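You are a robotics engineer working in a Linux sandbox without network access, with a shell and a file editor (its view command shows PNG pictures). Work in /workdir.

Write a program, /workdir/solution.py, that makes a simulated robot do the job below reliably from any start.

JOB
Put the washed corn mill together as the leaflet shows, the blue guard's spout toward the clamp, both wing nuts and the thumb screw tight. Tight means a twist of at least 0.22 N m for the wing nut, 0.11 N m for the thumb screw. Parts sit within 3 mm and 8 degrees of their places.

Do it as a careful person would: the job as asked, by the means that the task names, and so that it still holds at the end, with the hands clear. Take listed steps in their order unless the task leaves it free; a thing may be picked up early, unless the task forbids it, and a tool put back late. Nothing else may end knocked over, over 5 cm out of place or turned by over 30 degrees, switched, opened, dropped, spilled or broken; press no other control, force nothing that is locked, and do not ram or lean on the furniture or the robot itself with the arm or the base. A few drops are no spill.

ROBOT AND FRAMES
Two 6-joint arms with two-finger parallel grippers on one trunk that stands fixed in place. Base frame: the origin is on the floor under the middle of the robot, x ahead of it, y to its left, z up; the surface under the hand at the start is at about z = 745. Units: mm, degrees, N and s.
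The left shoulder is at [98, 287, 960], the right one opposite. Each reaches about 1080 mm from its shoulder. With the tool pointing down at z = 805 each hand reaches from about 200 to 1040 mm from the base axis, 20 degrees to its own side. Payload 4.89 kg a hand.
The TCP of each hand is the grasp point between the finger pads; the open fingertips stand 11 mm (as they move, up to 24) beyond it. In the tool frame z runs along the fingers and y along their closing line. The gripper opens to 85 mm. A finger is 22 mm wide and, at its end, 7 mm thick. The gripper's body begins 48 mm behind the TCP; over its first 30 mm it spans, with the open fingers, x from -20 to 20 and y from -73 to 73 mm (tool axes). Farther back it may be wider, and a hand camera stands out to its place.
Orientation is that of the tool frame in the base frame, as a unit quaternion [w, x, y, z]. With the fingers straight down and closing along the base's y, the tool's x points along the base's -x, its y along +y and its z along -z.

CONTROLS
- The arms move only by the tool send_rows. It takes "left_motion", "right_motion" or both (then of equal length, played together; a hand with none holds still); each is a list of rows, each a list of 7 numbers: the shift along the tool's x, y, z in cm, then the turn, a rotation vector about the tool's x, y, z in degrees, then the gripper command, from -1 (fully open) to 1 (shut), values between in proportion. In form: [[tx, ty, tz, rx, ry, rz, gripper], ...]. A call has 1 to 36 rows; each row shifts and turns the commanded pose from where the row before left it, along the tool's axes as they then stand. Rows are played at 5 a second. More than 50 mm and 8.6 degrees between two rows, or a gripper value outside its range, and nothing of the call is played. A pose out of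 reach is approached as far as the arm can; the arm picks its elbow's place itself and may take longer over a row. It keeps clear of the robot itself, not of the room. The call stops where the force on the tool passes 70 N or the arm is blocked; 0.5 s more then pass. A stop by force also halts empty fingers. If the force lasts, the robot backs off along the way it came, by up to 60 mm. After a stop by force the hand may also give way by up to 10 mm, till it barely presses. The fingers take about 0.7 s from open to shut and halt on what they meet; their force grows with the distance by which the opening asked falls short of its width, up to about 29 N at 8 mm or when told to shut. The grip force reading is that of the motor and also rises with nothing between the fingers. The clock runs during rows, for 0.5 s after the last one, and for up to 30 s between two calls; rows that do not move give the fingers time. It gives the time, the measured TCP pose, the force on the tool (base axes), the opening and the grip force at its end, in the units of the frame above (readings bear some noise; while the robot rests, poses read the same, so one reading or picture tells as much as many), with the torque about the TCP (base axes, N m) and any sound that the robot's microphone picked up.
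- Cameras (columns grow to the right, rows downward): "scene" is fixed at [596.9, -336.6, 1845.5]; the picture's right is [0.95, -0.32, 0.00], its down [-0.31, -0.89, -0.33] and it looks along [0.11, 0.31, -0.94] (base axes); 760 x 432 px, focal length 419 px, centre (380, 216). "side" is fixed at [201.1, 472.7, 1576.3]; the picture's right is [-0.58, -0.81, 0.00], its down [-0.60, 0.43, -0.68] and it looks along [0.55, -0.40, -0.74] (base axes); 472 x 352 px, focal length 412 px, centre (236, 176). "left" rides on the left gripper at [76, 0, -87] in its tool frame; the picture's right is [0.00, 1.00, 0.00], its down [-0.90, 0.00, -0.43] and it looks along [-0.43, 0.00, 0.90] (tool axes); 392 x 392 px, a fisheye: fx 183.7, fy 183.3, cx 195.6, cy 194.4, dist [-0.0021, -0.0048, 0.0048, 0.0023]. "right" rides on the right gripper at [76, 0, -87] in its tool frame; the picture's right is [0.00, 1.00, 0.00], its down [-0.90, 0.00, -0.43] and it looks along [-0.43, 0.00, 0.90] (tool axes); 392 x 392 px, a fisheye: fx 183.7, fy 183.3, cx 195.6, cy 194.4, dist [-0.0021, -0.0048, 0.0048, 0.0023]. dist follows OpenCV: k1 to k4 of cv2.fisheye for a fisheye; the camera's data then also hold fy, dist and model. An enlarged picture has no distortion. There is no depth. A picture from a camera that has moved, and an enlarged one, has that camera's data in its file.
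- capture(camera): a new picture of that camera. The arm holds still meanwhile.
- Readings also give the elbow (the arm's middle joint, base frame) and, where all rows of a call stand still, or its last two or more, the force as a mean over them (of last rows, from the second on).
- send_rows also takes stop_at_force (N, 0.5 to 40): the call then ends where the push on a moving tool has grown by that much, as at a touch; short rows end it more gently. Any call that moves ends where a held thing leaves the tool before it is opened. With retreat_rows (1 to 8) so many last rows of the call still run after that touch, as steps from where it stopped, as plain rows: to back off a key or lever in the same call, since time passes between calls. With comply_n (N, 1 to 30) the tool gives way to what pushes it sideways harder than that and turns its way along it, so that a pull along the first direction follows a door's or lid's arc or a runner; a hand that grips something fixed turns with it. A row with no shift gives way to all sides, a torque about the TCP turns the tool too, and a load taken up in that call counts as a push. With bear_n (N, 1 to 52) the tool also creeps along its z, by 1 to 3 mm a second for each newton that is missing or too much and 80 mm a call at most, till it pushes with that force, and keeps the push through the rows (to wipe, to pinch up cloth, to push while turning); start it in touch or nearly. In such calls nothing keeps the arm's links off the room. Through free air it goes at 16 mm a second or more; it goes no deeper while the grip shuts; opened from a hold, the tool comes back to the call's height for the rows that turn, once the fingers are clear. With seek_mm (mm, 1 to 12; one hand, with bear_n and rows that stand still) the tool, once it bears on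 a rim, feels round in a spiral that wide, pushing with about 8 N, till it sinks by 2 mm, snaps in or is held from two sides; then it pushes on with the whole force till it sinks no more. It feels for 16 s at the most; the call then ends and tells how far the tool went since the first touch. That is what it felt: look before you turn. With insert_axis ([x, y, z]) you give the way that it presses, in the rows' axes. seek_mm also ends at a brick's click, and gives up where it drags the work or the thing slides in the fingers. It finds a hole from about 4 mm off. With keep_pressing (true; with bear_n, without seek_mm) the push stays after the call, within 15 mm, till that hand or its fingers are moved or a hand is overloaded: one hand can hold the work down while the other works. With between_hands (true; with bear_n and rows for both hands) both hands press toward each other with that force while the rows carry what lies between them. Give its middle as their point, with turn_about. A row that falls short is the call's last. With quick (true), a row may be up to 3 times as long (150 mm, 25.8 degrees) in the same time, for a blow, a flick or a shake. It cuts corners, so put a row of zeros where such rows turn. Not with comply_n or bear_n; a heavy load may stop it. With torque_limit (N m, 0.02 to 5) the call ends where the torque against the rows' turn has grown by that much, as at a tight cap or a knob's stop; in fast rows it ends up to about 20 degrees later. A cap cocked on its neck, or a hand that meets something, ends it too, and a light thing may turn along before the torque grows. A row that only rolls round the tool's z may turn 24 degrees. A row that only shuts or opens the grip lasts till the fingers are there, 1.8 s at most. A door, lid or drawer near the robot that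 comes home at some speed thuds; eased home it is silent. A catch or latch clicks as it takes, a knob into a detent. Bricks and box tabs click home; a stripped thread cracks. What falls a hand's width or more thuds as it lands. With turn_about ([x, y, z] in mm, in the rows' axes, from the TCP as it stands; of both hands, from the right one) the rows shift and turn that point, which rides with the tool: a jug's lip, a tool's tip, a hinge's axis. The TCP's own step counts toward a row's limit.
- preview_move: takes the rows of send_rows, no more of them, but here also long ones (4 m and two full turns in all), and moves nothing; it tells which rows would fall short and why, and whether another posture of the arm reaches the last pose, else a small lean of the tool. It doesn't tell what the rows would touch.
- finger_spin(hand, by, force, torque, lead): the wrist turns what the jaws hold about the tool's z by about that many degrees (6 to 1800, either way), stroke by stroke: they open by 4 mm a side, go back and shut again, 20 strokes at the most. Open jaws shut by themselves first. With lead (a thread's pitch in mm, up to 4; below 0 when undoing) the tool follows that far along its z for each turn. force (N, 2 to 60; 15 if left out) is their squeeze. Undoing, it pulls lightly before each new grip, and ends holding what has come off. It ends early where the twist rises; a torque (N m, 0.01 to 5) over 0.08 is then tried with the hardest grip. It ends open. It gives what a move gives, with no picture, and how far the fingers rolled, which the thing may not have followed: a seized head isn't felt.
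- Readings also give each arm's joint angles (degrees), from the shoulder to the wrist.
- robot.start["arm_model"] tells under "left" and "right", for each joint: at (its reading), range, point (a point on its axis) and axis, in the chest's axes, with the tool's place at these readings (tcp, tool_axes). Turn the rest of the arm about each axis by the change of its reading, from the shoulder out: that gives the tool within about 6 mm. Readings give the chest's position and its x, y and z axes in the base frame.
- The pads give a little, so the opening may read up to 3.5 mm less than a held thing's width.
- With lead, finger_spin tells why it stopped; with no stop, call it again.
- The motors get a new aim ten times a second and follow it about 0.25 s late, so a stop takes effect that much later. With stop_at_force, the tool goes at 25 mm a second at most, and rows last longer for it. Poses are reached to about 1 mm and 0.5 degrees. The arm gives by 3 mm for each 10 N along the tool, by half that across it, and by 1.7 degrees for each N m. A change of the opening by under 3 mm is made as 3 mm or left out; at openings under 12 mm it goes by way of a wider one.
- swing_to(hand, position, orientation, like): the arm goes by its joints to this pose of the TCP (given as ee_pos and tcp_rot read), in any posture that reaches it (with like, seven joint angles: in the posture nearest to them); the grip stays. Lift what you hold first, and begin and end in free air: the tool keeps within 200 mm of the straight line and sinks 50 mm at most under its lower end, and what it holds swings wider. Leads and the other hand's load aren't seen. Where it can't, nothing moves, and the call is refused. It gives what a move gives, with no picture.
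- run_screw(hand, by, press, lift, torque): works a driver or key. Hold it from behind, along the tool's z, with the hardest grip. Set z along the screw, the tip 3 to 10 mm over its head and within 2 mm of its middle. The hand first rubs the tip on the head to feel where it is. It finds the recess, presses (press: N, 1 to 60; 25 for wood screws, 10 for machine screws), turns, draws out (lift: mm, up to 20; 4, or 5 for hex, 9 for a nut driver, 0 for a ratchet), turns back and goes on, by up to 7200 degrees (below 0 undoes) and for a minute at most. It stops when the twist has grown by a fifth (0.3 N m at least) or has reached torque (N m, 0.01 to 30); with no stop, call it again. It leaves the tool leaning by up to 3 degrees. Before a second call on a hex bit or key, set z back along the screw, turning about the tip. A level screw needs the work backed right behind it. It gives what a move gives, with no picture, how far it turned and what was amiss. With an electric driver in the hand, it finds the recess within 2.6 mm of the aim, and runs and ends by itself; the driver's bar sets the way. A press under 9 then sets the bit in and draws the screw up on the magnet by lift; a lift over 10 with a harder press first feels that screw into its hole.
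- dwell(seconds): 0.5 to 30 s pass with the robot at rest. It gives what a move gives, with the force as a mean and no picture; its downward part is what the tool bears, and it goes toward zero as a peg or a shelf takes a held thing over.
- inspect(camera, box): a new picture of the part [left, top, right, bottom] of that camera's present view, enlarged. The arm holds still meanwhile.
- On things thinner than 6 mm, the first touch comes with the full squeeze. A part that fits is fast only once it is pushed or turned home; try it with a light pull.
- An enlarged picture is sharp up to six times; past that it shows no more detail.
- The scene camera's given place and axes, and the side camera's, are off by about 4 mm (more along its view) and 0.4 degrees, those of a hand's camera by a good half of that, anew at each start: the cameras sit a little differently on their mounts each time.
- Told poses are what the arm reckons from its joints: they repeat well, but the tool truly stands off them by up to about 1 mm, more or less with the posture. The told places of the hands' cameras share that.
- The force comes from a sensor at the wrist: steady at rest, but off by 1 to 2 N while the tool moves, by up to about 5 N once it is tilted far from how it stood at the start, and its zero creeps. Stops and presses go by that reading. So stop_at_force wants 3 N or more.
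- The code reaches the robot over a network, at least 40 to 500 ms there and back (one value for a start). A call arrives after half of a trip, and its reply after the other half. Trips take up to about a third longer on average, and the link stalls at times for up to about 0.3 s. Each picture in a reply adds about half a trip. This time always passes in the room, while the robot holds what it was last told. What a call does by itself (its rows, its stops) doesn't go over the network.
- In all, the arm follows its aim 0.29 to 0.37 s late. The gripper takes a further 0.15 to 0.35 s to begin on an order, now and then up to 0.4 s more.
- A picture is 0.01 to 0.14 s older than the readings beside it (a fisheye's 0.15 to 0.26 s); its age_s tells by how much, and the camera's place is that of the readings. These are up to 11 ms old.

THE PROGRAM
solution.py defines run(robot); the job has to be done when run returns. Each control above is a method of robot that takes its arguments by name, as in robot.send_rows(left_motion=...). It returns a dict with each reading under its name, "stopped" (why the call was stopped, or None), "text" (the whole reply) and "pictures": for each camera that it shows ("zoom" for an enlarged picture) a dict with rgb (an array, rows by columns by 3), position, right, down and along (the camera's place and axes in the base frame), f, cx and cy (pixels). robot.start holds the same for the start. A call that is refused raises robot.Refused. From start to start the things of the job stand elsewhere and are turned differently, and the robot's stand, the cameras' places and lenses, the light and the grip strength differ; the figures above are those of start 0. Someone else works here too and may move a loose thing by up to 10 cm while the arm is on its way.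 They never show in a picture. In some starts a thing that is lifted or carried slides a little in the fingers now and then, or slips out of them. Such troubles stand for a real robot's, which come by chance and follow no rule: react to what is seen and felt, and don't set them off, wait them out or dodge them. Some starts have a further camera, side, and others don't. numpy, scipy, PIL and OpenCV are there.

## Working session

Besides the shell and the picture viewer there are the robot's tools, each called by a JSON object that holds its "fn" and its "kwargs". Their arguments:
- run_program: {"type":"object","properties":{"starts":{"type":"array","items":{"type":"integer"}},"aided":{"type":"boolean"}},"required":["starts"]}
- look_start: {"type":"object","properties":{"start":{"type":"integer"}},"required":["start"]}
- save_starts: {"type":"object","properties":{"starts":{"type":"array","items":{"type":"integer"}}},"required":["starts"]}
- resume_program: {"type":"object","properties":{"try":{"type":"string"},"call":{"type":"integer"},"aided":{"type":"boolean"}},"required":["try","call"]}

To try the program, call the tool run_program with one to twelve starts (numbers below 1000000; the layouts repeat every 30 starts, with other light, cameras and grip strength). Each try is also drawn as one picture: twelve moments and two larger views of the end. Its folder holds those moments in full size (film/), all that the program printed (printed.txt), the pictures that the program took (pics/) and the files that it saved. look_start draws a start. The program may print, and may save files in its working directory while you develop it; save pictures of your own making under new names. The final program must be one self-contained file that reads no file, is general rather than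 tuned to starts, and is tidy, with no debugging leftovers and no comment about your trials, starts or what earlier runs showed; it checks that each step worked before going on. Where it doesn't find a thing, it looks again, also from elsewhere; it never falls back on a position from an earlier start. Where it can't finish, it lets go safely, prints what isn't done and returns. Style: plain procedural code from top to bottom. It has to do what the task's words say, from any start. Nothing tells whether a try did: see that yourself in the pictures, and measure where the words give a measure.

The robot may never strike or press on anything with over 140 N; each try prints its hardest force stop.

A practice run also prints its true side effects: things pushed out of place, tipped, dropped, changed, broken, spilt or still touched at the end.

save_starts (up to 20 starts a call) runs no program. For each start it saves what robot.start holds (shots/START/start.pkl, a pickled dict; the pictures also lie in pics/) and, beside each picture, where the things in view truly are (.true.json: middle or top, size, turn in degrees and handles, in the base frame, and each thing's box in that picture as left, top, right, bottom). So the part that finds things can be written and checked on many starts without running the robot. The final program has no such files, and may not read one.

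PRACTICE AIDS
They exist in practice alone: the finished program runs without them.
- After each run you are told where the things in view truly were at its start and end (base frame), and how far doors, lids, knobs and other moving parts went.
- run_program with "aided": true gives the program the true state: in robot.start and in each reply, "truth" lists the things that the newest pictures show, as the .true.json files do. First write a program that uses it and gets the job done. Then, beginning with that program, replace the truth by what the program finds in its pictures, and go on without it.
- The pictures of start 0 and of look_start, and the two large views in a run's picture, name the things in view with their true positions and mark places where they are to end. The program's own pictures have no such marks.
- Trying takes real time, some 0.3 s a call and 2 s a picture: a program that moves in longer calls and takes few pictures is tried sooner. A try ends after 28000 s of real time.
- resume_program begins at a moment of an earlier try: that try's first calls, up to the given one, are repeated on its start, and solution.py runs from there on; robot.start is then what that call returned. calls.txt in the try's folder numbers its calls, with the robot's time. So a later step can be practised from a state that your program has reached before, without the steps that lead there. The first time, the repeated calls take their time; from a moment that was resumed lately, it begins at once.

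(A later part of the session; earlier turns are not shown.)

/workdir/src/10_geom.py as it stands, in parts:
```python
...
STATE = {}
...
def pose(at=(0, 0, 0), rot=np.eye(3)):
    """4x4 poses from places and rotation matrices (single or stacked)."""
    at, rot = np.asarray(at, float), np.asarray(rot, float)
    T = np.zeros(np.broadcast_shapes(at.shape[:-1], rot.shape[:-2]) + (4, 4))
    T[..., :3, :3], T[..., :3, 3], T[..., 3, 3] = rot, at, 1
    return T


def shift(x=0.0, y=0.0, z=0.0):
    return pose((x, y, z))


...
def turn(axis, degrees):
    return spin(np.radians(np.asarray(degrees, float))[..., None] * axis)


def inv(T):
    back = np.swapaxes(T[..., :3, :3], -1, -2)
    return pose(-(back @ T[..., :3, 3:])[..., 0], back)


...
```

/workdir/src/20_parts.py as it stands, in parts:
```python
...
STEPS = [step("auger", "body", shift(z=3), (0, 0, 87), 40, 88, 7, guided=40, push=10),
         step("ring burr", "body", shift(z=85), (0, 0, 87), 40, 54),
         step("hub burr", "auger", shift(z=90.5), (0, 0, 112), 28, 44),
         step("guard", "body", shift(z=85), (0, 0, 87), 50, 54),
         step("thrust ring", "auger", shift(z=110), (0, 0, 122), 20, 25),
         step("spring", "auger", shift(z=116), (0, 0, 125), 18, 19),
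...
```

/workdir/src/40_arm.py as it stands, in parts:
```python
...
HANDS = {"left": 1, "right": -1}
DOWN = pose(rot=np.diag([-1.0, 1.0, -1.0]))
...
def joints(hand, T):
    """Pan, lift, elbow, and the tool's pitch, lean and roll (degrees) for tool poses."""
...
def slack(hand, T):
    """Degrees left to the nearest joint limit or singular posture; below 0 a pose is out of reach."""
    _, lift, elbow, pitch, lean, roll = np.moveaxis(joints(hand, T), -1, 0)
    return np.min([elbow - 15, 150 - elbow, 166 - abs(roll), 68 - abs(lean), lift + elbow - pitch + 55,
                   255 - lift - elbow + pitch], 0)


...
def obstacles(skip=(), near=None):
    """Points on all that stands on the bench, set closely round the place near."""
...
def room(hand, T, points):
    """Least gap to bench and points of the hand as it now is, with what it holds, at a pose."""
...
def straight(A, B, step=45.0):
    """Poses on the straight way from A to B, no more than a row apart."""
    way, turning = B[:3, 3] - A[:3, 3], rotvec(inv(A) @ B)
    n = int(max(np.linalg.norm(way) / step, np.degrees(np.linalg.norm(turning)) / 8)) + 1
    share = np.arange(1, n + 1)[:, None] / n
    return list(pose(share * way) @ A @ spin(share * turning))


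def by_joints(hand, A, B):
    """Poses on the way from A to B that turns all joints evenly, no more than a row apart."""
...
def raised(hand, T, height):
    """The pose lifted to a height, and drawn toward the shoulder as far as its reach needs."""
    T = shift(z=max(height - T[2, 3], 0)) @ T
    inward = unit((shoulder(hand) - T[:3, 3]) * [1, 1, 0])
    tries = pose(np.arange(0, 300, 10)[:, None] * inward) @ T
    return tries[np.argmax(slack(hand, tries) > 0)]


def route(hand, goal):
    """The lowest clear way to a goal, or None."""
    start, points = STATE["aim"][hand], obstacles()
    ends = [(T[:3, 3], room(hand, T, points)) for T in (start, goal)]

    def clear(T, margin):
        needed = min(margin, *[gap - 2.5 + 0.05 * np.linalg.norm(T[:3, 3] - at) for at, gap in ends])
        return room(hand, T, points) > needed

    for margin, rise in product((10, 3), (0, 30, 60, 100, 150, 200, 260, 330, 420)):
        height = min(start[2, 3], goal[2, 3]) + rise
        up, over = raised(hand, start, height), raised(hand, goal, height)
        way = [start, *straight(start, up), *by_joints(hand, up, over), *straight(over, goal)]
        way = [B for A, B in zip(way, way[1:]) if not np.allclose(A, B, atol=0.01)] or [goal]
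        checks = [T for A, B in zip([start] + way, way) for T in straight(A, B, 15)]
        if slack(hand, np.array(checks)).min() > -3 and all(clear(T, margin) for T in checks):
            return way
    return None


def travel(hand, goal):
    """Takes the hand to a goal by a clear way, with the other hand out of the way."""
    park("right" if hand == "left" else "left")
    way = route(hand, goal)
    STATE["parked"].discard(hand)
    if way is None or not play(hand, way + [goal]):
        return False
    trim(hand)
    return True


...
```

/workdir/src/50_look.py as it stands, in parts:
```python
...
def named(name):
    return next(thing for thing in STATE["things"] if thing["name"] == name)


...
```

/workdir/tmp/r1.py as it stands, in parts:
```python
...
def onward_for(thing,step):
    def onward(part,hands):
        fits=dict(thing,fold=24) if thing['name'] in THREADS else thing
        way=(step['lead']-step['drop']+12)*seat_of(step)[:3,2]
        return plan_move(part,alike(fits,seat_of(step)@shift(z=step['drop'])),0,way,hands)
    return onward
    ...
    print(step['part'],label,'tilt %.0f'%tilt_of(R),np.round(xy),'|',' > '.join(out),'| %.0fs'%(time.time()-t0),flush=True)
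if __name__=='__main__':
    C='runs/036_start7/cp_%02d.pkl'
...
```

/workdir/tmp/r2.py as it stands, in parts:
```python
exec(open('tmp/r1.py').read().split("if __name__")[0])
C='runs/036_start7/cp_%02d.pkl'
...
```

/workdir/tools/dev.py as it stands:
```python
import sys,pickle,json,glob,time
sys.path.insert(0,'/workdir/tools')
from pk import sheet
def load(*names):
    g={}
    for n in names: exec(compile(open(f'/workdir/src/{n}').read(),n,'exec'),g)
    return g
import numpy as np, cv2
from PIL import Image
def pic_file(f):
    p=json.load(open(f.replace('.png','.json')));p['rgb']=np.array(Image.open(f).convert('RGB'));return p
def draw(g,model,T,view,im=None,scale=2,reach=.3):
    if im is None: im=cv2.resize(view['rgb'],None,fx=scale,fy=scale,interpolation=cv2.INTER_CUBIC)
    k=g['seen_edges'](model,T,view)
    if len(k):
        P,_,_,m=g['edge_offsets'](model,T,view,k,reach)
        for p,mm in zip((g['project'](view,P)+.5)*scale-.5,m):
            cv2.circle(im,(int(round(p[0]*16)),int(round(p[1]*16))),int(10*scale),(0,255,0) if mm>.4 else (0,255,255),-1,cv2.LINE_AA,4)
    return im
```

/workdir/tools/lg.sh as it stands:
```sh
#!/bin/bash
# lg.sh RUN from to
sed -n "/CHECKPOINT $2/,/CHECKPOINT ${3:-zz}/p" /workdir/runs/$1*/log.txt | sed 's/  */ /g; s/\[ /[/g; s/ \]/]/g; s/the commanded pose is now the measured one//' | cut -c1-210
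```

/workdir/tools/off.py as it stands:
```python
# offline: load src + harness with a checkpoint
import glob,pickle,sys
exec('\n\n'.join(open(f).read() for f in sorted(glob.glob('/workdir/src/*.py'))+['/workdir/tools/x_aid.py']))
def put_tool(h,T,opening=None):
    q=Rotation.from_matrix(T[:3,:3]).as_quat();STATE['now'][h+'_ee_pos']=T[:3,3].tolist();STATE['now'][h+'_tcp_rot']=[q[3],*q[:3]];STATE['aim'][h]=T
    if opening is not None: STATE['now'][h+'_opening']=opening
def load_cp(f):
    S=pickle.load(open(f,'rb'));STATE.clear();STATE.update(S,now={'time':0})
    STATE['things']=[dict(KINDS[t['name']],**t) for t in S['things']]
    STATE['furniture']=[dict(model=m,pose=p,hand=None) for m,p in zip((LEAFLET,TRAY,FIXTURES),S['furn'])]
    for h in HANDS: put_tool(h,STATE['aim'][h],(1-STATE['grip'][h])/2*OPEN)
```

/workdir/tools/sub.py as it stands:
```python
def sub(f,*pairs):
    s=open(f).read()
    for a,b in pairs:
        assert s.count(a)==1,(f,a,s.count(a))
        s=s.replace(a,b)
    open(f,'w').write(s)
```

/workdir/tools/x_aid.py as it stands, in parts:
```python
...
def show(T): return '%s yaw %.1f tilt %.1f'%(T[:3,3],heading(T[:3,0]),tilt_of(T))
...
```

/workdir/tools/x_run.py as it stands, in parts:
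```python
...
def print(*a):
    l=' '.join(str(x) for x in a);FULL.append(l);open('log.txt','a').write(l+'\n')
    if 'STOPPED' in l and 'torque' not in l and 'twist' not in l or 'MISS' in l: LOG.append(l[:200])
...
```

View /workdir/tmp/b.png

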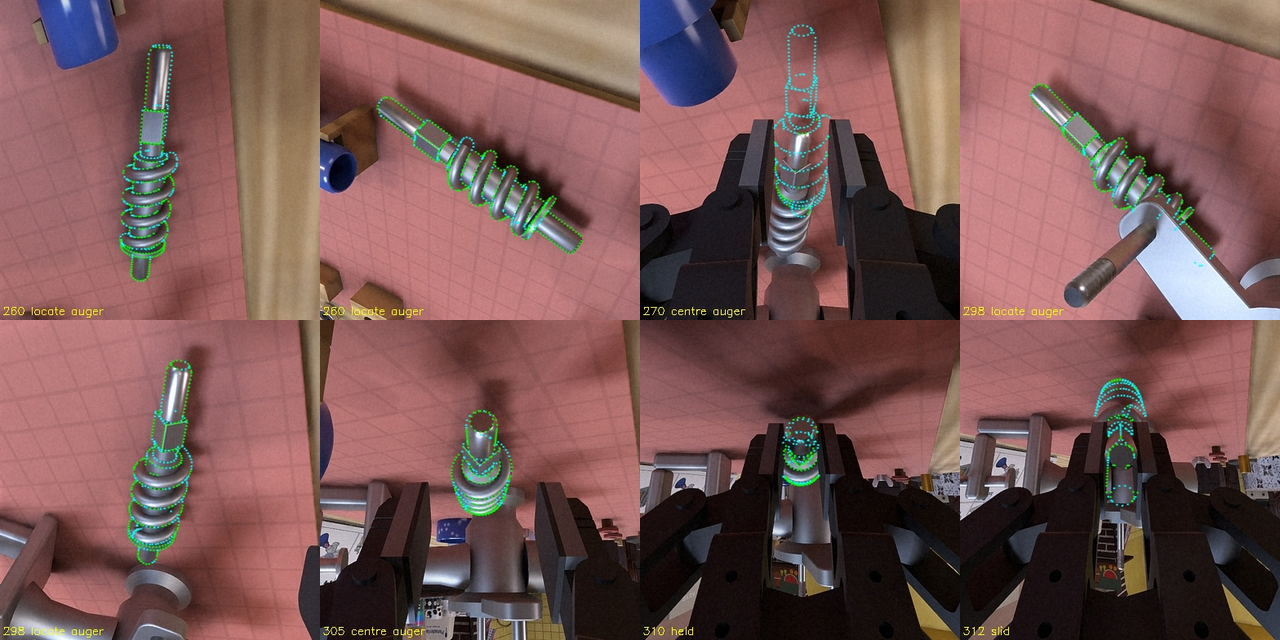

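View /workdir/tmp/c.png

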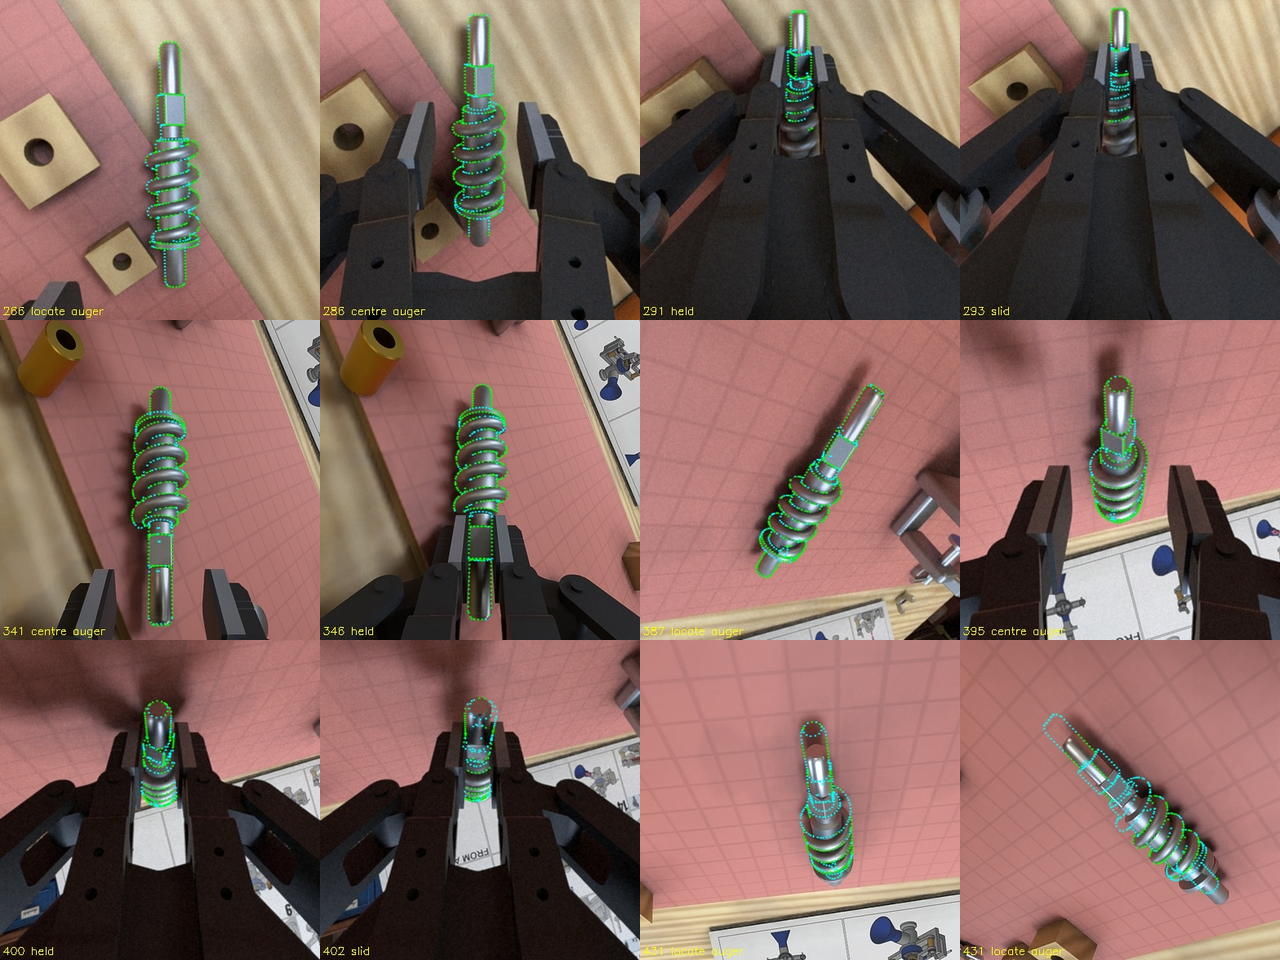

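View /workdir/tmp/a.png

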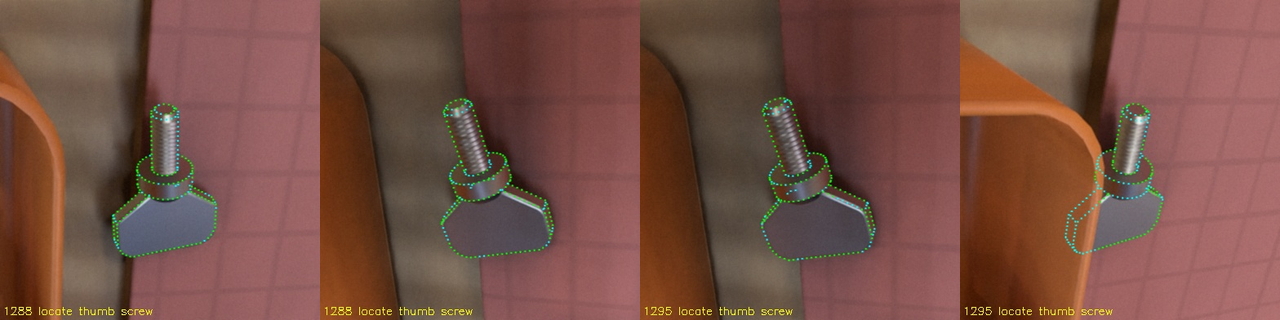

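```bash
cd /workdir && for r in 034_start3 034_start9 035_start0 035_start1 035_start2 035_start4 036_start7 037_start4 037_start5 037_start7; do echo == $r; tools/lg.sh $r 00 01 | grep -v CHECK | grep -v "centre\|mill\|FITTED"| cut -c1-170; done
```

```text
== 034_start3
 315.6 locate auger [873.21 -122.57 769.17] yaw -3.2 tilt 90.1 moved [2.65 -0.61 0.46] [7.5 120.9 1.5] share 0.43 2 snap 5
 315.6 plan auger right pick [867.45 -229.91 781.56] yaw -93.0 tilt 149.9 place [787.29 29.1 871.39] yaw -60.7 tilt 120.0 wide 35 35 cost 7.3
 333.5 shut off [1.68 -0.04 1.45] want 13.0 [866.7, -229.9, 780.0] F [0.5, -0.1, 1.8] M [0.09, -0.02, -0.01] open 16.8 | 
 333.5 held [0.43 0.47 -0.] [1.31 -0. -1.33] shown [-0.47 -0.12 0.42] [-0.02 -0.69 0.25] 0.46
 342.2 slid [1.74 0.77 -1.25] [-5.64 1.74 2.79] 0.48 True
 345.3 plan auger right pick [788.5 26.1 961.8] yaw -57.3 tilt 121.3 place [864.75 -251.27 859.41] yaw -87.3 tilt 121.3 wide 85 35 cost 3.5
 370.6 locate body [792.72 19.62 753.22] yaw 150.0 tilt 0.0 moved [-1.03 2.1 -0.53] [0. 0. 0.1] share 0.55 2 snap 11
 379.3 locate auger [866.5 -260.04 754.28] yaw 44.0 tilt 0.0 moved [1.62 1.21 -2.57] [0.2 -0.2 -0.9] share 0.58 2 snap 13
 379.3 plan auger right pick [866.64 -260.1 869.05] yaw -136.9 tilt 180.0 place [792.72 19.61 878.52] yaw -150.0 tilt 180.0 wide 33 33 cost 1.5
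 394.2 shut off [0.29 0.02 0.01] want 11.4 [866.2, -260.4, 869.0] F [-0.4, 1.6, 0.4] M [-0.21, -0.07, -0.01] open 11.9 | 
 394.2 held [-0.39 0.4 -0.] [-0. 0. 1.1] shown [0.47 -0.03 -0.95] [0.07 -0.07 2.] 0.56
 415.7 probe 0 height 6.3 [792.6, 18.9, 877.8] F [-0.4, 1.1, -2.4] M [-0.13, -0.03, -0.01] open 11.9 | 
 423.3 check auger off [0.42 -0.8 0.48] yaw -3.1 tilt 0.0 share 0.54 2 snap 18
== 034_start9
 283.6 locate auger [890.93 -139.36 768.63] yaw 136.3 tilt 90.1 moved [0.41 0.15 -0.83] [44.9 13.9 0.1] share 0.52 2 snap 5
 283.6 plan auger right pick [785.09 -172.29 779.16] yaw -162.4 tilt 134.9 place [804.32 -23.84 875.21] yaw 107.2 tilt 135.0 wide 33 24 cost 5.3
 295.9 shut off [1. 0.02 0.31] want 11.4 [785.1, -172.5, 778.9] F [-1.8, 2.2, 2.0] M [-0.07, -0.17, -0.15] open 12.0 | 
 295.9 held [-0.49 -0.04 0.] [-0.81 -0. 1.11] shown [1.5 -0.15 -1.68] [0.74 -0.02 -0.6] 0.43
 297.8 slid [-2.22 -0.44 2.01] [1.28 -0.47 -0.85] 0.46 True
 304.3 slid [1.4 0.03 -1.67] [-0.57 0.27 -0.58] 0.43 True
 306.9 slid [1.09 -0.81 -1.79] [5.81 0.14 -3.94] 0.43 True
 309.6 slid [-1.08 1.37 1.58] [-2.07 -0.21 0.47] 0.43 True
 309.6 plan auger right pick [805.1 -21. 968.2] yaw 115.7 tilt 134.8 place [844.09 -157.79 865.55] yaw 115.7 tilt 134.8 wide 85 33 cost 2.7
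 331.2 locate body [801.42 -13.13 753.69] yaw 152.3 tilt 0.0 moved [0.32 0.41 -0.71] [0. 0. 0.] share 0.60 2 snap 13
 338.1 locate auger [841.31 -148.05 754.83] yaw -64.9 tilt 0.0 moved [-0.29 1.71 1.9] [-0.2 0.8 -5.6] share 0.58 2 snap 15
 338.1 plan auger right pick [841.45 -148. 869.] yaw -155.4 tilt 180.0 place [801.42 -13.13 878.98] yaw -162.7 tilt 180.0 wide 33 33 cost 1.2
 350.3 shut off [0.24 -0.4 0.24] want 11.4 [841.7, -148.5, 868.8] F [0.2, 0.3, 0.1] M [-0.02, 0.02, 0.01] open 12.0 | 
 350.3 held [-0.18 -0.14 -0.] [-0.09 -0.04 -0.2] shown [0.33 -0.01 -0.58] [0.01 0.22 0.2] 0.64
 370.1 probe 0 height 7.0 [801.5, -13.7, 878.7] F [0.2, 0.0, -1.7] M [0.03, 0.01, -0.02] open 12.0 | 
 377.4 check auger off [0.37 -0.72 1.31] yaw 2.3 tilt 0.0 share 0.50 2 snap 20
== 035_start0
 244.8 locate auger [1048.61 -357. 760.64] yaw 179.2 tilt 89.9 moved [-0.89 0.07 1.55] [0.5 16.8 0.] share 0.71 2 snap 5
 244.8 plan auger right pick [1040.51 -258.86 776.81] yaw -98.4 tilt 146.8 place [765.68 -18.43 861.15] yaw 179.3 tilt 105.0 wide 35 35 cost 10.8
 255.1 shut off [-0.24 0.08 -1.2] want 13.0 [1039.8, -257.9, 777.7] F [1.3, 0.3, 1.8] M [0.19, 0.03, 0.11] open 12.0 | 
 255.1 held [2.59 -0.05 0.] [-7.9 0.05 -1.82] shown [-0.01 -0.05 -0.39] [-7.45 0.98 -1.89] 0.72
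 278.8 probe 0 height 8.4 [766.5, -21.5, 866.0] F [-0.3, -1.6, -0.3] M [-0.02, 0.31, 0.26] open 12.0 | 
 289.1 check auger off [-0.36 -0.72 1.12] yaw 0.7 tilt 0.0 share 0.60 2 snap 10
== 035_start1
 271.9 locate auger [995.27 -136.14 769.26] yaw -89.4 tilt 89.7 moved [0.25 11.96 -0.26] [122.6 0.9 1.1] share 0.56 2 snap 9
 271.9 plan auger right pick [887.71 -136.7 783.09] yaw -179.7 tilt 150.3 place [790.1 -20.98 871.07] yaw 119.1 tilt 120.0 wide 35 35 cost 6.7
 280.9 shut off [-0.03 0.44 0.28] want 13.0 [888.6, -136.5, 783.4] F [-0.5, -1.7, 2.3] M [0.19, 0.04, 0.13] open 16.7 | 
 280.9 held [0.81 -0.31 -0.] [-3.27 -0.02 2.33] shown [0.78 0.1 -0.87] [-0.4 -0.1 0.11] 0.55
 302.5 probe 0 height 5.6 [789.0, -23.7, 868.7] F [-3.1, 2.3, -0.9] M [-0.41, -0.39, -0.3] open 16.7 | 
 309.9 check auger off [0.26 1.12 1.3] yaw -0.2 tilt 0.0 share 0.57 2 snap 14
== 035_start2
 257.0 locate auger [737.95 -143.69 768.49] yaw -17.1 tilt 90.1 moved [-0.54 0.31 1.06] [3. 11.2 0.] share 0.61 2 snap 5
 257.0 plan auger right pick [707.32 -243.05 783.06] yaw -107.1 tilt 164.9 place [759.98 -45.61 867.24] yaw -29.5 tilt 105.0 wide 26 35 cost 8.3
 271.5 shut off [-0.35 0.56 -0.98] want 13.0 [706.5, -242.7, 784.1] F [-0.5, -0.1, 1.5] M [0.0, 0.09, 0.01] open 12.0 | 
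 271.5 held [-1. 0.35 -0.] [12.65 -0.06 -4.12] shown [1.22 -0.23 -1.17] [-0.4 -0.48 0.31] 0.66
 298.1 probe 0 height 19.5 [758.5, -45.0, 880.5] F [7.0, 2.0, 1.1] M [-0.06, 0.66, -0.88] open 12.0 | 
 309.2 probe 1 height 57.9 [756.6, -43.8, 918.7] F [7.5, 0.7, 2.0] M [-0.11, 0.63, -0.92] open 12.0 | 
 319.0 probe 2 height 58.1 [759.6, -43.9, 919.0] F [5.7, 2.0, 1.2] M [0.02, 0.78, -0.81] open 12.0 | 
 328.8 probe 3 height 57.9 [756.5, -43.5, 918.7] F [7.6, 1.1, 1.3] M [-0.14, 0.64, -0.95] open 12.0 | 
 338.5 probe 4 height 59.1 [760.1, -45.1, 920.1] F [7.2, 2.6, 0.0] M [0.06, 0.68, -0.8] open 12.0 | 
 354.6 probe 5 height 19.7 [758.5, -44.8, 880.6] F [6.9, 3.0, 0.0] M [0.05, 0.65, -0.84] open 12.0 | 
 365.2 probe 6 height 58.6 [759.0, -43.6, 919.5] F [7.4, 1.8, 1.9] M [0.0, 0.7, -0.86] open 12.0 | 
 374.7 probe 7 height 60.3 [754.1, -41.5, 921.2] F [8.0, 3.3, 3.0] M [0.09, 0.72, -0.87] open 12.0 | 
 384.2 probe 8 height 60.4 [762.4, -46.6, 921.3] F [7.4, 2.4, 2.9] M [0.01, 0.63, -0.83] open 12.0 | 
 385.9 plan auger right pick [762.2 -47.1 952.1] yaw -30.8 tilt 105.1 place [722.79 52.09 783.99] yaw -150.2 tilt 164.8 wide 85 35 cost 4.0
 409.3 locate body [772.84 -52.86 753.5] yaw 150.1 tilt 0.0 moved [-0.02 -0.04 0.22] [0. 0. -0.1] share 0.66 2 snap 10
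 418.1 locate auger [808.14 113.71 768.53] yaw -58.8 tilt 90.3 moved [-5.25 7.99 -0.9] [-39.3 -23.6 1.1] share 0.65 2 snap 12
 418.1 plan auger right pick [716.33 57.39 781.24] yaw -148.4 tilt 149.7 place [779.35 -64.38 871.14] yaw 119.4 tilt 120.0 wide 35 35 cost 6.8
 429.2 shut off [0.45 0.09 1.08] want 13.0 [716.3, 57.8, 780.1] F [2.4, 0.4, 2.1] M [-0.06, 0.39, 0.04] open 16.8 | 
 429.2 held [0.22 -0.06 -0.] [1.12 -0.02 -0.66] shown [0.67 0.07 -0.71] [-0.76 0.2 0.33] 0.52
 442.7 plan auger right pick [779.2 -63. 963.7] yaw 118.1 tilt 120.0 place [755.93 -209.94 780.63] yaw 178.9 tilt 149.9 wide 85 35 cost 4.7
 464.2 locate body [782.77 -52.58 751.14] yaw 147.3 tilt 0.0 moved [8.72 -1.69 -2.36] [0. 0. -2.7] share 0.13 2 snap 18
 478.6 locate body [783.43 -55.94 752.99] yaw -165.5 tilt 0.0 moved [0.07 -0.24 -1.36] [0. 0. 0.2] share 0.65 2 snap 20
 485.0 locate auger [864.33 -208.18 767.43] yaw -90.4 tilt 90.3 moved [0.18 0.95 -1.52] [-1.3 0. 0.1] share 0.63 2 snap 22
 485.0 plan auger right pick [751.19 -208.12 780.64] yaw -180.0 tilt 134.7 place [789.6 -67.35 876.21] yaw 118.5 tilt 135.0 wide 35 35 cost 6.8
 496.0 shut off [1.41 0.42 1.82] want 13.0 [751.8, -207.9, 778.8] F [4.9, 2.0, 2.3] M [-0.18, 0.69, -0.21] open 16.8 | 
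 496.0 held [-0.55 -0.61 0.] [-2.32 0. 3.61] shown [1.73 -0.08 -1.92] [-4.44 0.3 4.47] 0.52
 503.6 slid [-1.83 0.68 1.65] [5.84 -0.57 -6.76] 0.61 True
 503.6 slid [-1.12 -0.86 3.61] [-0.02 0.22 -0.01] 0.58 True
 506.3 slid [0.14 0.75 -2.76] [0.01 -0.54 0.01] 0.61 True
 524.2 probe 0 height 8.9 [788.0, -65.3, 881.8] F [-1.1, -2.2, -2.6] M [0.18, -0.1, -0.14] open 16.8 | 
 532.1 check auger off [-0.7 0.1 0.35] yaw -7.1 tilt 0.0 share 0.61 2 snap 30
== 035_start4
 270.5 locate auger [803.97 -238.31 769.12] yaw 88.2 tilt 90.0 moved [-0.12 0.18 -0.22] [152. -4.9 0.6] share 0.53 2 snap 5
 270.5 plan auger right pick [903.76 -247.26 783.27] yaw 178.2 tilt 157.8 place [817.83 -470.18 784.78] yaw 180.0 tilt 180.0 wide 33 33 cost 15.5
 293.7 shut off [-0.85 -0.88 0.97] want 11.4 [904.6, -248.0, 782.0] F [-0.2, 1.3, 0.9] M [-0.13, -0.02, -0.01] open 12.1 | 
 293.7 held [0.19 0.39 0.] [0.81 0.05 0.34] shown [0.09 0.06 -0.95] [-1.11 -0.15 -0.06] 0.61
 295.5 plan auger right pick [904.2 -247.8 811.3] yaw 178.0 tilt 157.9 place [818.88 -470.56 783.8] yaw -179.7 tilt 179.2 wide 85 33 cost 14.6
 321.0 locate auger [720.84 -495.51 767.37] yaw -76.9 tilt 90.6 moved [1.66 -9.74 -2.63] [-56.6 -5.8 12.8] share 0.07 2 snap 9
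 335.8 locate auger [717.59 -503.03 769.35] yaw 90.9 tilt 90.1 moved [3.46 -0.76 3.26] [88.4 2.7 1.2] share 0.55 2 snap 11
 335.8 plan auger right pick [821.56 -501.24 783.86] yaw -179.0 tilt 164.9 place [761.68 -12.6 867.82] yaw -179.5 tilt 105.0 wide 35 26 cost 7.7
 347.0 shut off [-0.12 -0.43 0.34] want 13.0 [822.0, -501.3, 783.5] F [0.0, 0.2, 0.3] M [-0.01, 0.0, -0.01] open 16.4 | 
 347.0 held [-0.17 0.33 -0.] [0.14 0. 0.25] shown [0.08 -0.02 -0.33] [1.17 -0.88 0.33] 0.54
 348.8 slid [-1.51 -0.34 5.07] [25.79 -7.67 9.41] 0.54 True
 372.4 probe 0 height 5.1 [760.9, -12.2, 868.0] F [0.5, 2.3, -2.0] M [-0.09, 0.1, -0.2] open 12.1 | 
 382.4 check auger off [-0.59 -0.33 0.22] yaw -5.2 tilt 0.0 share 0.61 2 snap 17
== 036_start7
 225.1 locate auger [732.44 -362.47 769.06] yaw -140.9 tilt 90.1 moved [0.09 -0.02 1.13] [16.7 -22.7 -0.1] share 0.53 2 snap 1
 225.1 plan auger right pick [656.53 -272.62 778.65] yaw -72.4 tilt 119.0 place [744.27 9.89 881.35] yaw -152.0 tilt 149.9 wide 18 33 cost 6.4
 239.5 shut off [-2.42 0.4 1.28] want 11.4 [656.7, -271.9, 775.8] F [-2.6, -1.6, 0.0] M [0.06, -0.16, 0.25] open 12.1 | 
 239.5 held [0.34 0.37 -0.] [0.96 0. 0.85] shown [-0.1 -0.01 0.33] [0.13 -0.25 0.14] 0.59
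 248.5 slid [1.4 -0.31 4.08] [-1.28 -0.65 -1.11] 0.56 True
 266.1 probe 0 height 5.8 [745.8, 11.2, 884.8] F [-0.3, 0.0, -1.8] M [0.0, 0.03, 0.0] open 12.1 | 
 275.5 check auger off [0.14 0.13 0.04] yaw 2.9 tilt 0.2 share 0.56 2 snap 7
== 037_start4
 261.7 locate auger [804.1 -238.51 768.26] yaw 87.2 tilt 89.7 moved [-2.99 -0.3 -0.05] [-90.8 3.1 -0.3] share 0.60 2 snap 5
 261.7 plan auger right pick [903.93 -241.84 784.19] yaw 178.1 tilt 179.7 place [881.58 -258.77 784.43] yaw 120.0 tilt 180.0 wide 35 35 cost 24.3
 277.9 shut off [0.64 0.06 -0.12] want 13.0 [903.3, -241.4, 784.3] F [-0.4, 1.7, 0.4] M [-0.14, -0.06, 0.02] open 12.1 | 
 277.9 held [0.33 0.66 -0.] [20.61 -0.04 0.17] shown [0.32 -0.06 -1.14] [1.11 0.36 0.19] 0.51
 279.7 plan auger right pick [903.6 -241.9 813.4] yaw 177.9 tilt 179.5 place [781.02 -198.71 784.54] yaw 120.2 tilt 179.9 wide 85 35 cost 21.3
 303.8 locate auger [720.55 -117.72 768.21] yaw 32.4 tilt 90.2 moved [-9.32 -4.25 -0.63] [25.4 -42.1 1.9] share 0.51 2 snap 9
 303.8 plan auger right pick [778.11 -208.93 781.76] yaw 122.3 tilt 149.8 place [764.4 -10.47 871.14] yaw 176.1 tilt 120.0 wide 35 35 cost 7.3
 314.6 shut off [-0.57 -0.15 0.73] want 13.0 [778.2, -209.5, 780.8] F [-0.1, 0.4, -0.8] M [0.02, 0.07, 0.04] open 16.7 | 
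 314.6 held [-0.05 0.04 0.] [0.31 -0.01 0.18] shown [0.12 0.02 -0.62] [-0.34 -0.13 -0.2] 0.50
 338.5 probe 0 height 5.8 [765.9, -10.2, 870.0] F [0.6, 1.8, -2.1] M [-0.13, 0.1, -0.17] open 16.7 | 
 348.6 check auger off [0.61 -0.59 0.62] yaw -5.2 tilt 0.0 share 0.63 2 snap 14
== 037_start5
 246.0 locate auger [974.75 -377.95 746.53] yaw 89.3 tilt 0.0 moved [-0.24 -0.67 0.11] [0. 0. 89.3] share 0.61 2 snap 5
 246.0 plan auger right pick [970.79 -377.91 861.3] yaw 179.3 tilt 165.0 place [723.24 -52.66 879.07] yaw -164.7 tilt 165.0 wide 33 33 cost 2.7
 257.6 shut off [-0.06 0.47 0.22] want 11.4 [970.9, -376.9, 861.1] F [-0.1, 0.4, 0.6] M [-0.09, -0.01, 0.0] open 12.1 | 
 257.6 held [0.23 0.05 0.] [0.06 -0. -0.53] shown [-0.15 0. 0.41] [0.05 0.1 0.19] 0.62
 277.4 probe 0 height 8.4 [724.5, -52.3, 880.4] F [-0.9, 0.6, -1.7] M [-0.17, -0.02, -0.01] open 12.1 | 
 285.3 check auger off [0.36 0.32 0.91] yaw 2.9 tilt 0.0 share 0.61 2 snap 10
== 037_start7
 241.8 locate auger [732.66 -362.99 768.99] yaw -141.0 tilt 90.2 moved [0.6 -1.04 0.03] [20.3 -25.9 -0.2] share 0.61 2 snap 1
 241.8 plan auger left pick [657.95 -276.28 782.5] yaw 115.0 tilt 133.0 place [760.47 26.63 878.27] yaw -122.2 tilt 135.0 wide 18 33 cost 7.5
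 255.3 shut off [-0.61 0.09 -0.27] want 11.4 [658.1, -276.7, 783.4] F [2.2, 0.2, -1.1] M [-0.01, 0.12, -0.14] open 12.1 | 
 255.3 held [-0.93 0.33 0.] [-2.07 -0.03 1.18] shown [1.65 0.1 -1.85] [1.16 -0.17 -1.22] 0.55
 282.8 probe 0 height 8.7 [760.0, 27.8, 880.3] F [1.5, 2.2, -1.1] M [0.05, 0.05, -0.1] open 12.1 | 
 291.6 check auger off [0.19 -0.52 0.36] yaw -8.0 tilt 0.2 share 0.53 2 snap 6
```

```bash
cd /workdir && cat runs/03[4-7]*/log.txt | ./py -c "
import sys,re,collections
D=collections.defaultdict(list)
for l in sys.stdin:
    m=re.match(r'\s*[\d.]+ (locate|check|centre) +([a-z ]+?) +(\[|off|moved).*share ([\d.]+)',l)
    if m: D[(m[1],m[2])].append(int(float(m[4])*100))
for k in sorted(D): print(k,*sorted(D[k]))
" | cut -c1-200
```

```text
('centre', 'auger') 0 11 33 33 37 40 46 48 49 53 53 56 56 56 57 57 57 59 59 60 60 60 61 61 61 61 62 62 63 63 64 64 65 67 67 67 67 68 68 68 69 69 70 70 71 71 73 74 76 78 79 82 83 83 84 85 86 88 88 89 9
('centre', 'body') 19 21 24 40 40 41 41 42 42 45 46 47 47 48 48 48 49 51 52 53 53 53 54 54 54 54 54 54 55 55 55 56 56 56 57 59 59 59 59 59 59 60 60 60 60 60 60 61 61 61 62 62 62 62 62 62 63 63 64 64 6
('centre', 'cup') 56 62 67 76 79 81 81 82 82 85
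('centre', 'guard') 61 63 65 66 70 72 76 77 78 78 81 83 84
('centre', 'hopper') 68 69 72 74 76
('centre', 'hub burr') 80 80 80 80 81 82 84 84 84 86
('centre', 'ring burr') 68 69 70 71 71 71 72 72 72 74
('centre', 'sleeve') 77 80 85 85 86 86 86 86 86 86 87 87 87 87 88 88 90
('centre', 'spring') 63 65 66 66 67 68 71 72 80 80
('centre', 'thrust ring') 26 26 75 83 85 85 85 85 86 86 87 87
('centre', 'thumb screw') 51 54 59 59 62 64 64 65 66 66 69 69 70
('centre', 'washer') 84 84 85 85 86 86 87 88 88 88 88 89 90 90 90 92
('centre', 'wing nut') 64 64 65 65 66 66 67 67 69 69 69 69 69 69 70 70 71 71 71 71 72 72 72 72 72 72 73 74 74 75 76 76 81
('centre', 'yoke') 63 64 64 65 65 65 67 67 68 69 71 73 74
('check', 'auger') 17 50 53 54 56 56 60 61 61 61 63
('check', 'cup') 74 75 76 79 82 83 84 86
('check', 'guard') 63 65 67 69 70 70 71 72 73 73 75 75
('check', 'hopper') 73 76 79 81 81
('check', 'hub burr') 57 57 61 67 67 69 71 71 73 75
('check', 'ring burr') 43 47 54 56 59 60 61 61 62 65
('check', 'sleeve') 76 76 77 78 78 80 80 80 80 80 80 81 81 82 82 82
('check', 'spring') 48 54 56 57 59 60 60 64 64
('check', 'thrust ring') 68 70 70 70 71 73 73 73 74 74
('check', 'thumb screw') 57 60 60 62 63 63 63 64 65 66
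('check', 'washer') 65 66 69 69 70 71 72 74 76 76 77 77 78 78 78 82
('check', 'wing nut') 51 57 57 59 60 60 60 60 61 62 62 62 62 62 63 63 63 63 63 64 64 64 65 65 65 66 67 67 68 70 72
('check', 'yoke') 62 65 65 66 68 69 70 70
('locate', 'auger') 7 13 22 31 32 43 51 52 53 53 55 56 57 57 57 59 59 60 61 61 61 63 63 65 66 71
('locate', 'body') 13 50 51 55 55 56 56 57 59 60 61 62 63 64 65 65 66 66 67
('locate', 'cup') 60 64 64 65 66 67 70 72 72 72 73 74 76 76 76 76 77 78 80 84
('locate', 'guard') 63 64 65 69 70 70 76 77 78 79 79 80 81
('locate', 'hopper') 64 68 69 70 71
('locate', 'hub burr') 62 63 68 70 71 72 77 77 79 81
('locate', 'ring burr') 56 56 62 63 63 65 67 68 69 69
('locate', 'sleeve') 0 7 63 74 81 82 82 82 84 84 84 84 85 85 86 86 87 88 89
('locate', 'spring') 56 57 63 64 66 67 70 72 77 81
('locate', 'thrust ring') 33 38 38 41 43 47 49 55 60 62 73 75 77 81 84 85 85 85 86 88
('locate', 'thumb screw') 1 41 50 56 57 60 60 61 61 61 62 62 62 62 63 63 63 64 66 67 67 68 68 70 71 71 71 71
('locate', 'washer') 73 77 79 82 84 85 86 86 86 86 86 89 89 89 90 91
('locate', 'wing nut') 1 14 17 18 60 60 60 61 61 61 61 61 63 63 64 66 66 66 67 68 68 69 69 69 70 70 70 72 72 75 76
('locate', 'yoke') 61 63 65 65 65 65 67 67
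```

```bash
cd /workdir && cat > tmp/r3.py <<'E'
exec(open('tmp/r1.py').read().split("if __name__")[0])
def why(hand,goal):
    start,points=STATE['aim'][hand],obstacles()
    print('start',joints(hand,start),slack(hand,start),room(hand,start,points));print('goal',joints(hand,goal),slack(hand,goal),room(hand,goal,points))
    for rise in (0,60,150,260,420):
        height=min(start[2,3],goal[2,3])+rise
        up,over=raised(hand,start,height),raised(hand,goal,height)
        for nm,way in (('up',straight(start,up,15)),('mid',by_joints(hand,up,over)),('down',straight(over,goal,15))):
            print(rise,nm,'slack %.0f room %.0f'%(slack(hand,np.array(way)).min(),min(room(hand,T,points) for T in way)),end=' | ')
        print()
def hold(cp,T,hand,which=None):
    load_cp(cp);a=named('auger');a['pose']=T;step=STEPS[0];on=onward_for(a,step)
    p=on(a,(hand,));print(show(a['pose']@p['hold']),show(p['goal']@p['hold']))
    other='left' if hand=='right' else 'right';put_tool(other,pose((480,560*HANDS[other],1020))@DOWN)
    put_tool(hand,shift(z=30)@a['pose']@p['hold'],12);a.update(hand=hand,grip=inv(p['hold']),width=p['width'],pose=shift(z=30)@a['pose'])
    return a,on,p
if __name__=='__main__':
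  for ph in (0,45):
    a,on,p=hold('runs/037_start6/cp_00.pkl',pose((788.65,-84.59,769))@turn(Z,-29.4-90)@turn(Y,90)@turn(Z,ph),'left')
    p=on(a,None);goal=shift(z=93)@p['goal']@inv(a['grip']);print(route('left',goal) is not None);why('left',goal)
E
timeout 560 ./py tmp/r3.py
```

```text
[ 731.52 -177.67  784.3 ] yaw 69.1 tilt 146.8 [761.51  18.34 873.09] yaw 150.7 tilt 120.0
False
start [-41.39  68.76  37.65  -7.8   32.38 -76.25] 22.653323125086132 20.0
goal [-17.02  39.07  98.42 -59.42 -10.65  -6.24] 51.57702881596427 15.018861661434698
0 up slack 23 room 20 | 0 mid slack 26 room -6 | 0 down slack 52 room 15 | 
60 up slack 20 room 2 | 60 mid slack 24 room -4 | 60 down slack 52 room 15 | 
150 up slack 11 room 2 | 150 mid slack 16 room -0 | 150 down slack 52 room 15 | 
260 up slack 7 room 1 | 260 mid slack 12 room 20 | 260 down slack 52 room 15 | 
420 up slack 2 room -1 | 420 mid slack 6 room 20 | 420 down slack 52 room 15 | 
[ 724.62 -172.46  781.65] yaw -84.1 tilt 120.0 [775.09  28.47 871.94] yaw -89.3 tilt 135.0
True
start [-45.86  71.46  51.15 -29.17  55.07 110.48] 12.93403380780071 20.0
goal [ -6.84  40.65  73.35  -7.48 -44.51 100.61] 23.494296278437226 15.018861661434698
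0 up slack 13 room 20 | 0 mid slack 21 room -26 | 0 down slack 23 room 15 | 
60 up slack 13 room 3 | 60 mid slack 21 room -10 | 60 down slack 23 room 15 | 
150 up slack 13 room 3 | 150 mid slack 21 room -3 | 150 down slack 23 room 15 | 
260 up slack 13 room 3 | 260 mid slack 21 room 20 | 260 down slack 23 room 15 | 
420 up slack 0 room 3 | 420 mid slack 2 room 20 | 420 down slack 23 room 15 | 
```

```bash
cd /workdir && ./py - <<'E'
from sub import sub
s=open('src/40_arm.py').read()
a=s.index('def route(');b=s.index('def travel(')
s=s[:a]+'''def route(hand, goal):
    """The lowest clear way to a goal, or None: up, across and down, at a slant if need be."""
    start, points = STATE["aim"][hand], obstacles()
    ends = [(T[:3, 3], room(hand, T, points)) for T in (start, goal)]

    def clear(way, margin):
        checks = [T for A, B in zip(way, way[1:]) for T in straight(A, B, 15)]
        needs = (min(margin, *[gap - 2.5 + 0.05 * np.linalg.norm(T[:3, 3] - at) for at, gap in ends]) for T in checks)
        return (slack(hand, np.array(checks)).min() > -3
                and all(room(hand, T, points) > needed for T, needed in zip(checks, needs)))

    def top(end, height, margin):
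        slants = [0 * X, *(0.4 * max(height - end[2, 3], 0) * turn(Z, range(0, 360, 45))[:, :3, 0])]
        tops = (raised(hand, pose(slant) @ end, height) for slant in slants)
        return next((T for T in tops if clear([end, T], margin)), None)

    for margin, rise in product((10, 3, 0.5), (0, 30, 60, 100, 150, 200, 260, 330, 420)):
        up, over = (top(end, min(start[2, 3], goal[2, 3]) + rise, margin) for end in (start, goal))
        if up is not None and over is not None and clear([up, *by_joints(hand, up, over)], margin):
            way = [start, *straight(start, up), *by_joints(hand, up, over), *straight(over, goal)]
            return [B for A, B in zip(way, way[1:]) if not np.allclose(A, B, atol=0.01)] or [goal]
    return None


'''+s[b:]
open('src/40_arm.py','w').write(s)
E
sed -i 's/why(.left.,goal)$//' tmp/r3.py; timeout 560 ./py tmp/r3.py; cat tools/mock.py | head -60; cat tools/truth.py
```

```text
[ 731.52 -177.67  784.3 ] yaw 69.1 tilt 146.8 [761.51  18.34 873.09] yaw 150.7 tilt 120.0
True
[ 724.62 -172.46  781.65] yaw -84.1 tilt 120.0 [775.09  28.47 871.94] yaw -89.3 tilt 135.0
True
from dev import *
import glob,os
def world(extra=('tools/x_aid.py',)):
    g={}
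    for f in sorted(glob.glob('/workdir/src/*.py'))+['/workdir/'+e for e in extra]: exec(compile(open(f).read(),f,'exec'),g)
    return g
class Mock:
    Refused=Exception
    def __init__(s,g,start):
        from truth import truth
        s.g=g;s.start=pickle.load(open(f'/workdir/shots/{start}/start.pkl','rb'));s.start['truth']=truth(start);s.r=dict(s.start)
    def send_rows(s,**k):
        g=s.g;R=g['Rotation'];r=s.r=dict(s.r,stopped=None)
        for h in g['HANDS']:
            if h+'_motion' in k:
                w,x,y,z=r[h+'_tcp_rot'];T=g['pose'](r[h+'_ee_pos'],R.from_quat([x,y,z,w]).as_matrix())
                for row in k[h+'_motion']:
                    assert np.linalg.norm(row[:3])<=5 and (np.linalg.norm(row[3:6])<=8.6 or (np.linalg.norm(row[:5])<1e-3 and abs(row[5])<=24)),row
                    T=T@g['pose'](np.array(row[:3])*10)@g['spin'](np.radians(row[3:6]));r['time']+=.2
                x,y,z,w=R.from_matrix(T[:3,:3]).as_quat();r[h+'_tcp_rot']=[w,x,y,z];r[h+'_ee_pos']=list(T[:3,3]);r[h+'_opening']=42.6*(1-row[6])
        r['time']+=.7;return r
import pickle,json,glob,sys
import numpy as np
def truth(s):
    out={}
    for f in sorted(glob.glob(f'/workdir/shots/{s}/pics/*.true.json')):
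        for t in json.load(open(f))['things']:
            out[(t['name'],tuple(t['centre']))]=t
    return list(out.values())
if __name__=='__main__':
    T={s:truth(s) for s in range(20)}
    names=sorted({t['name'] for s in T for t in T[s]})
    for n in names:
        print(n)
        for s in T:
            for t in T[s]:
                if t['name']==n: print('  ',s,[int(c) for c in t['centre']],[int(c) for c in t['size']],int(t['yaw']),t['tilt'],[int(c) for c in t['foot_top_z']], {k:v for k,v in t.items() if k not in('name','centre','size','yaw','tilt','foot_top_z','box')} or '')
```

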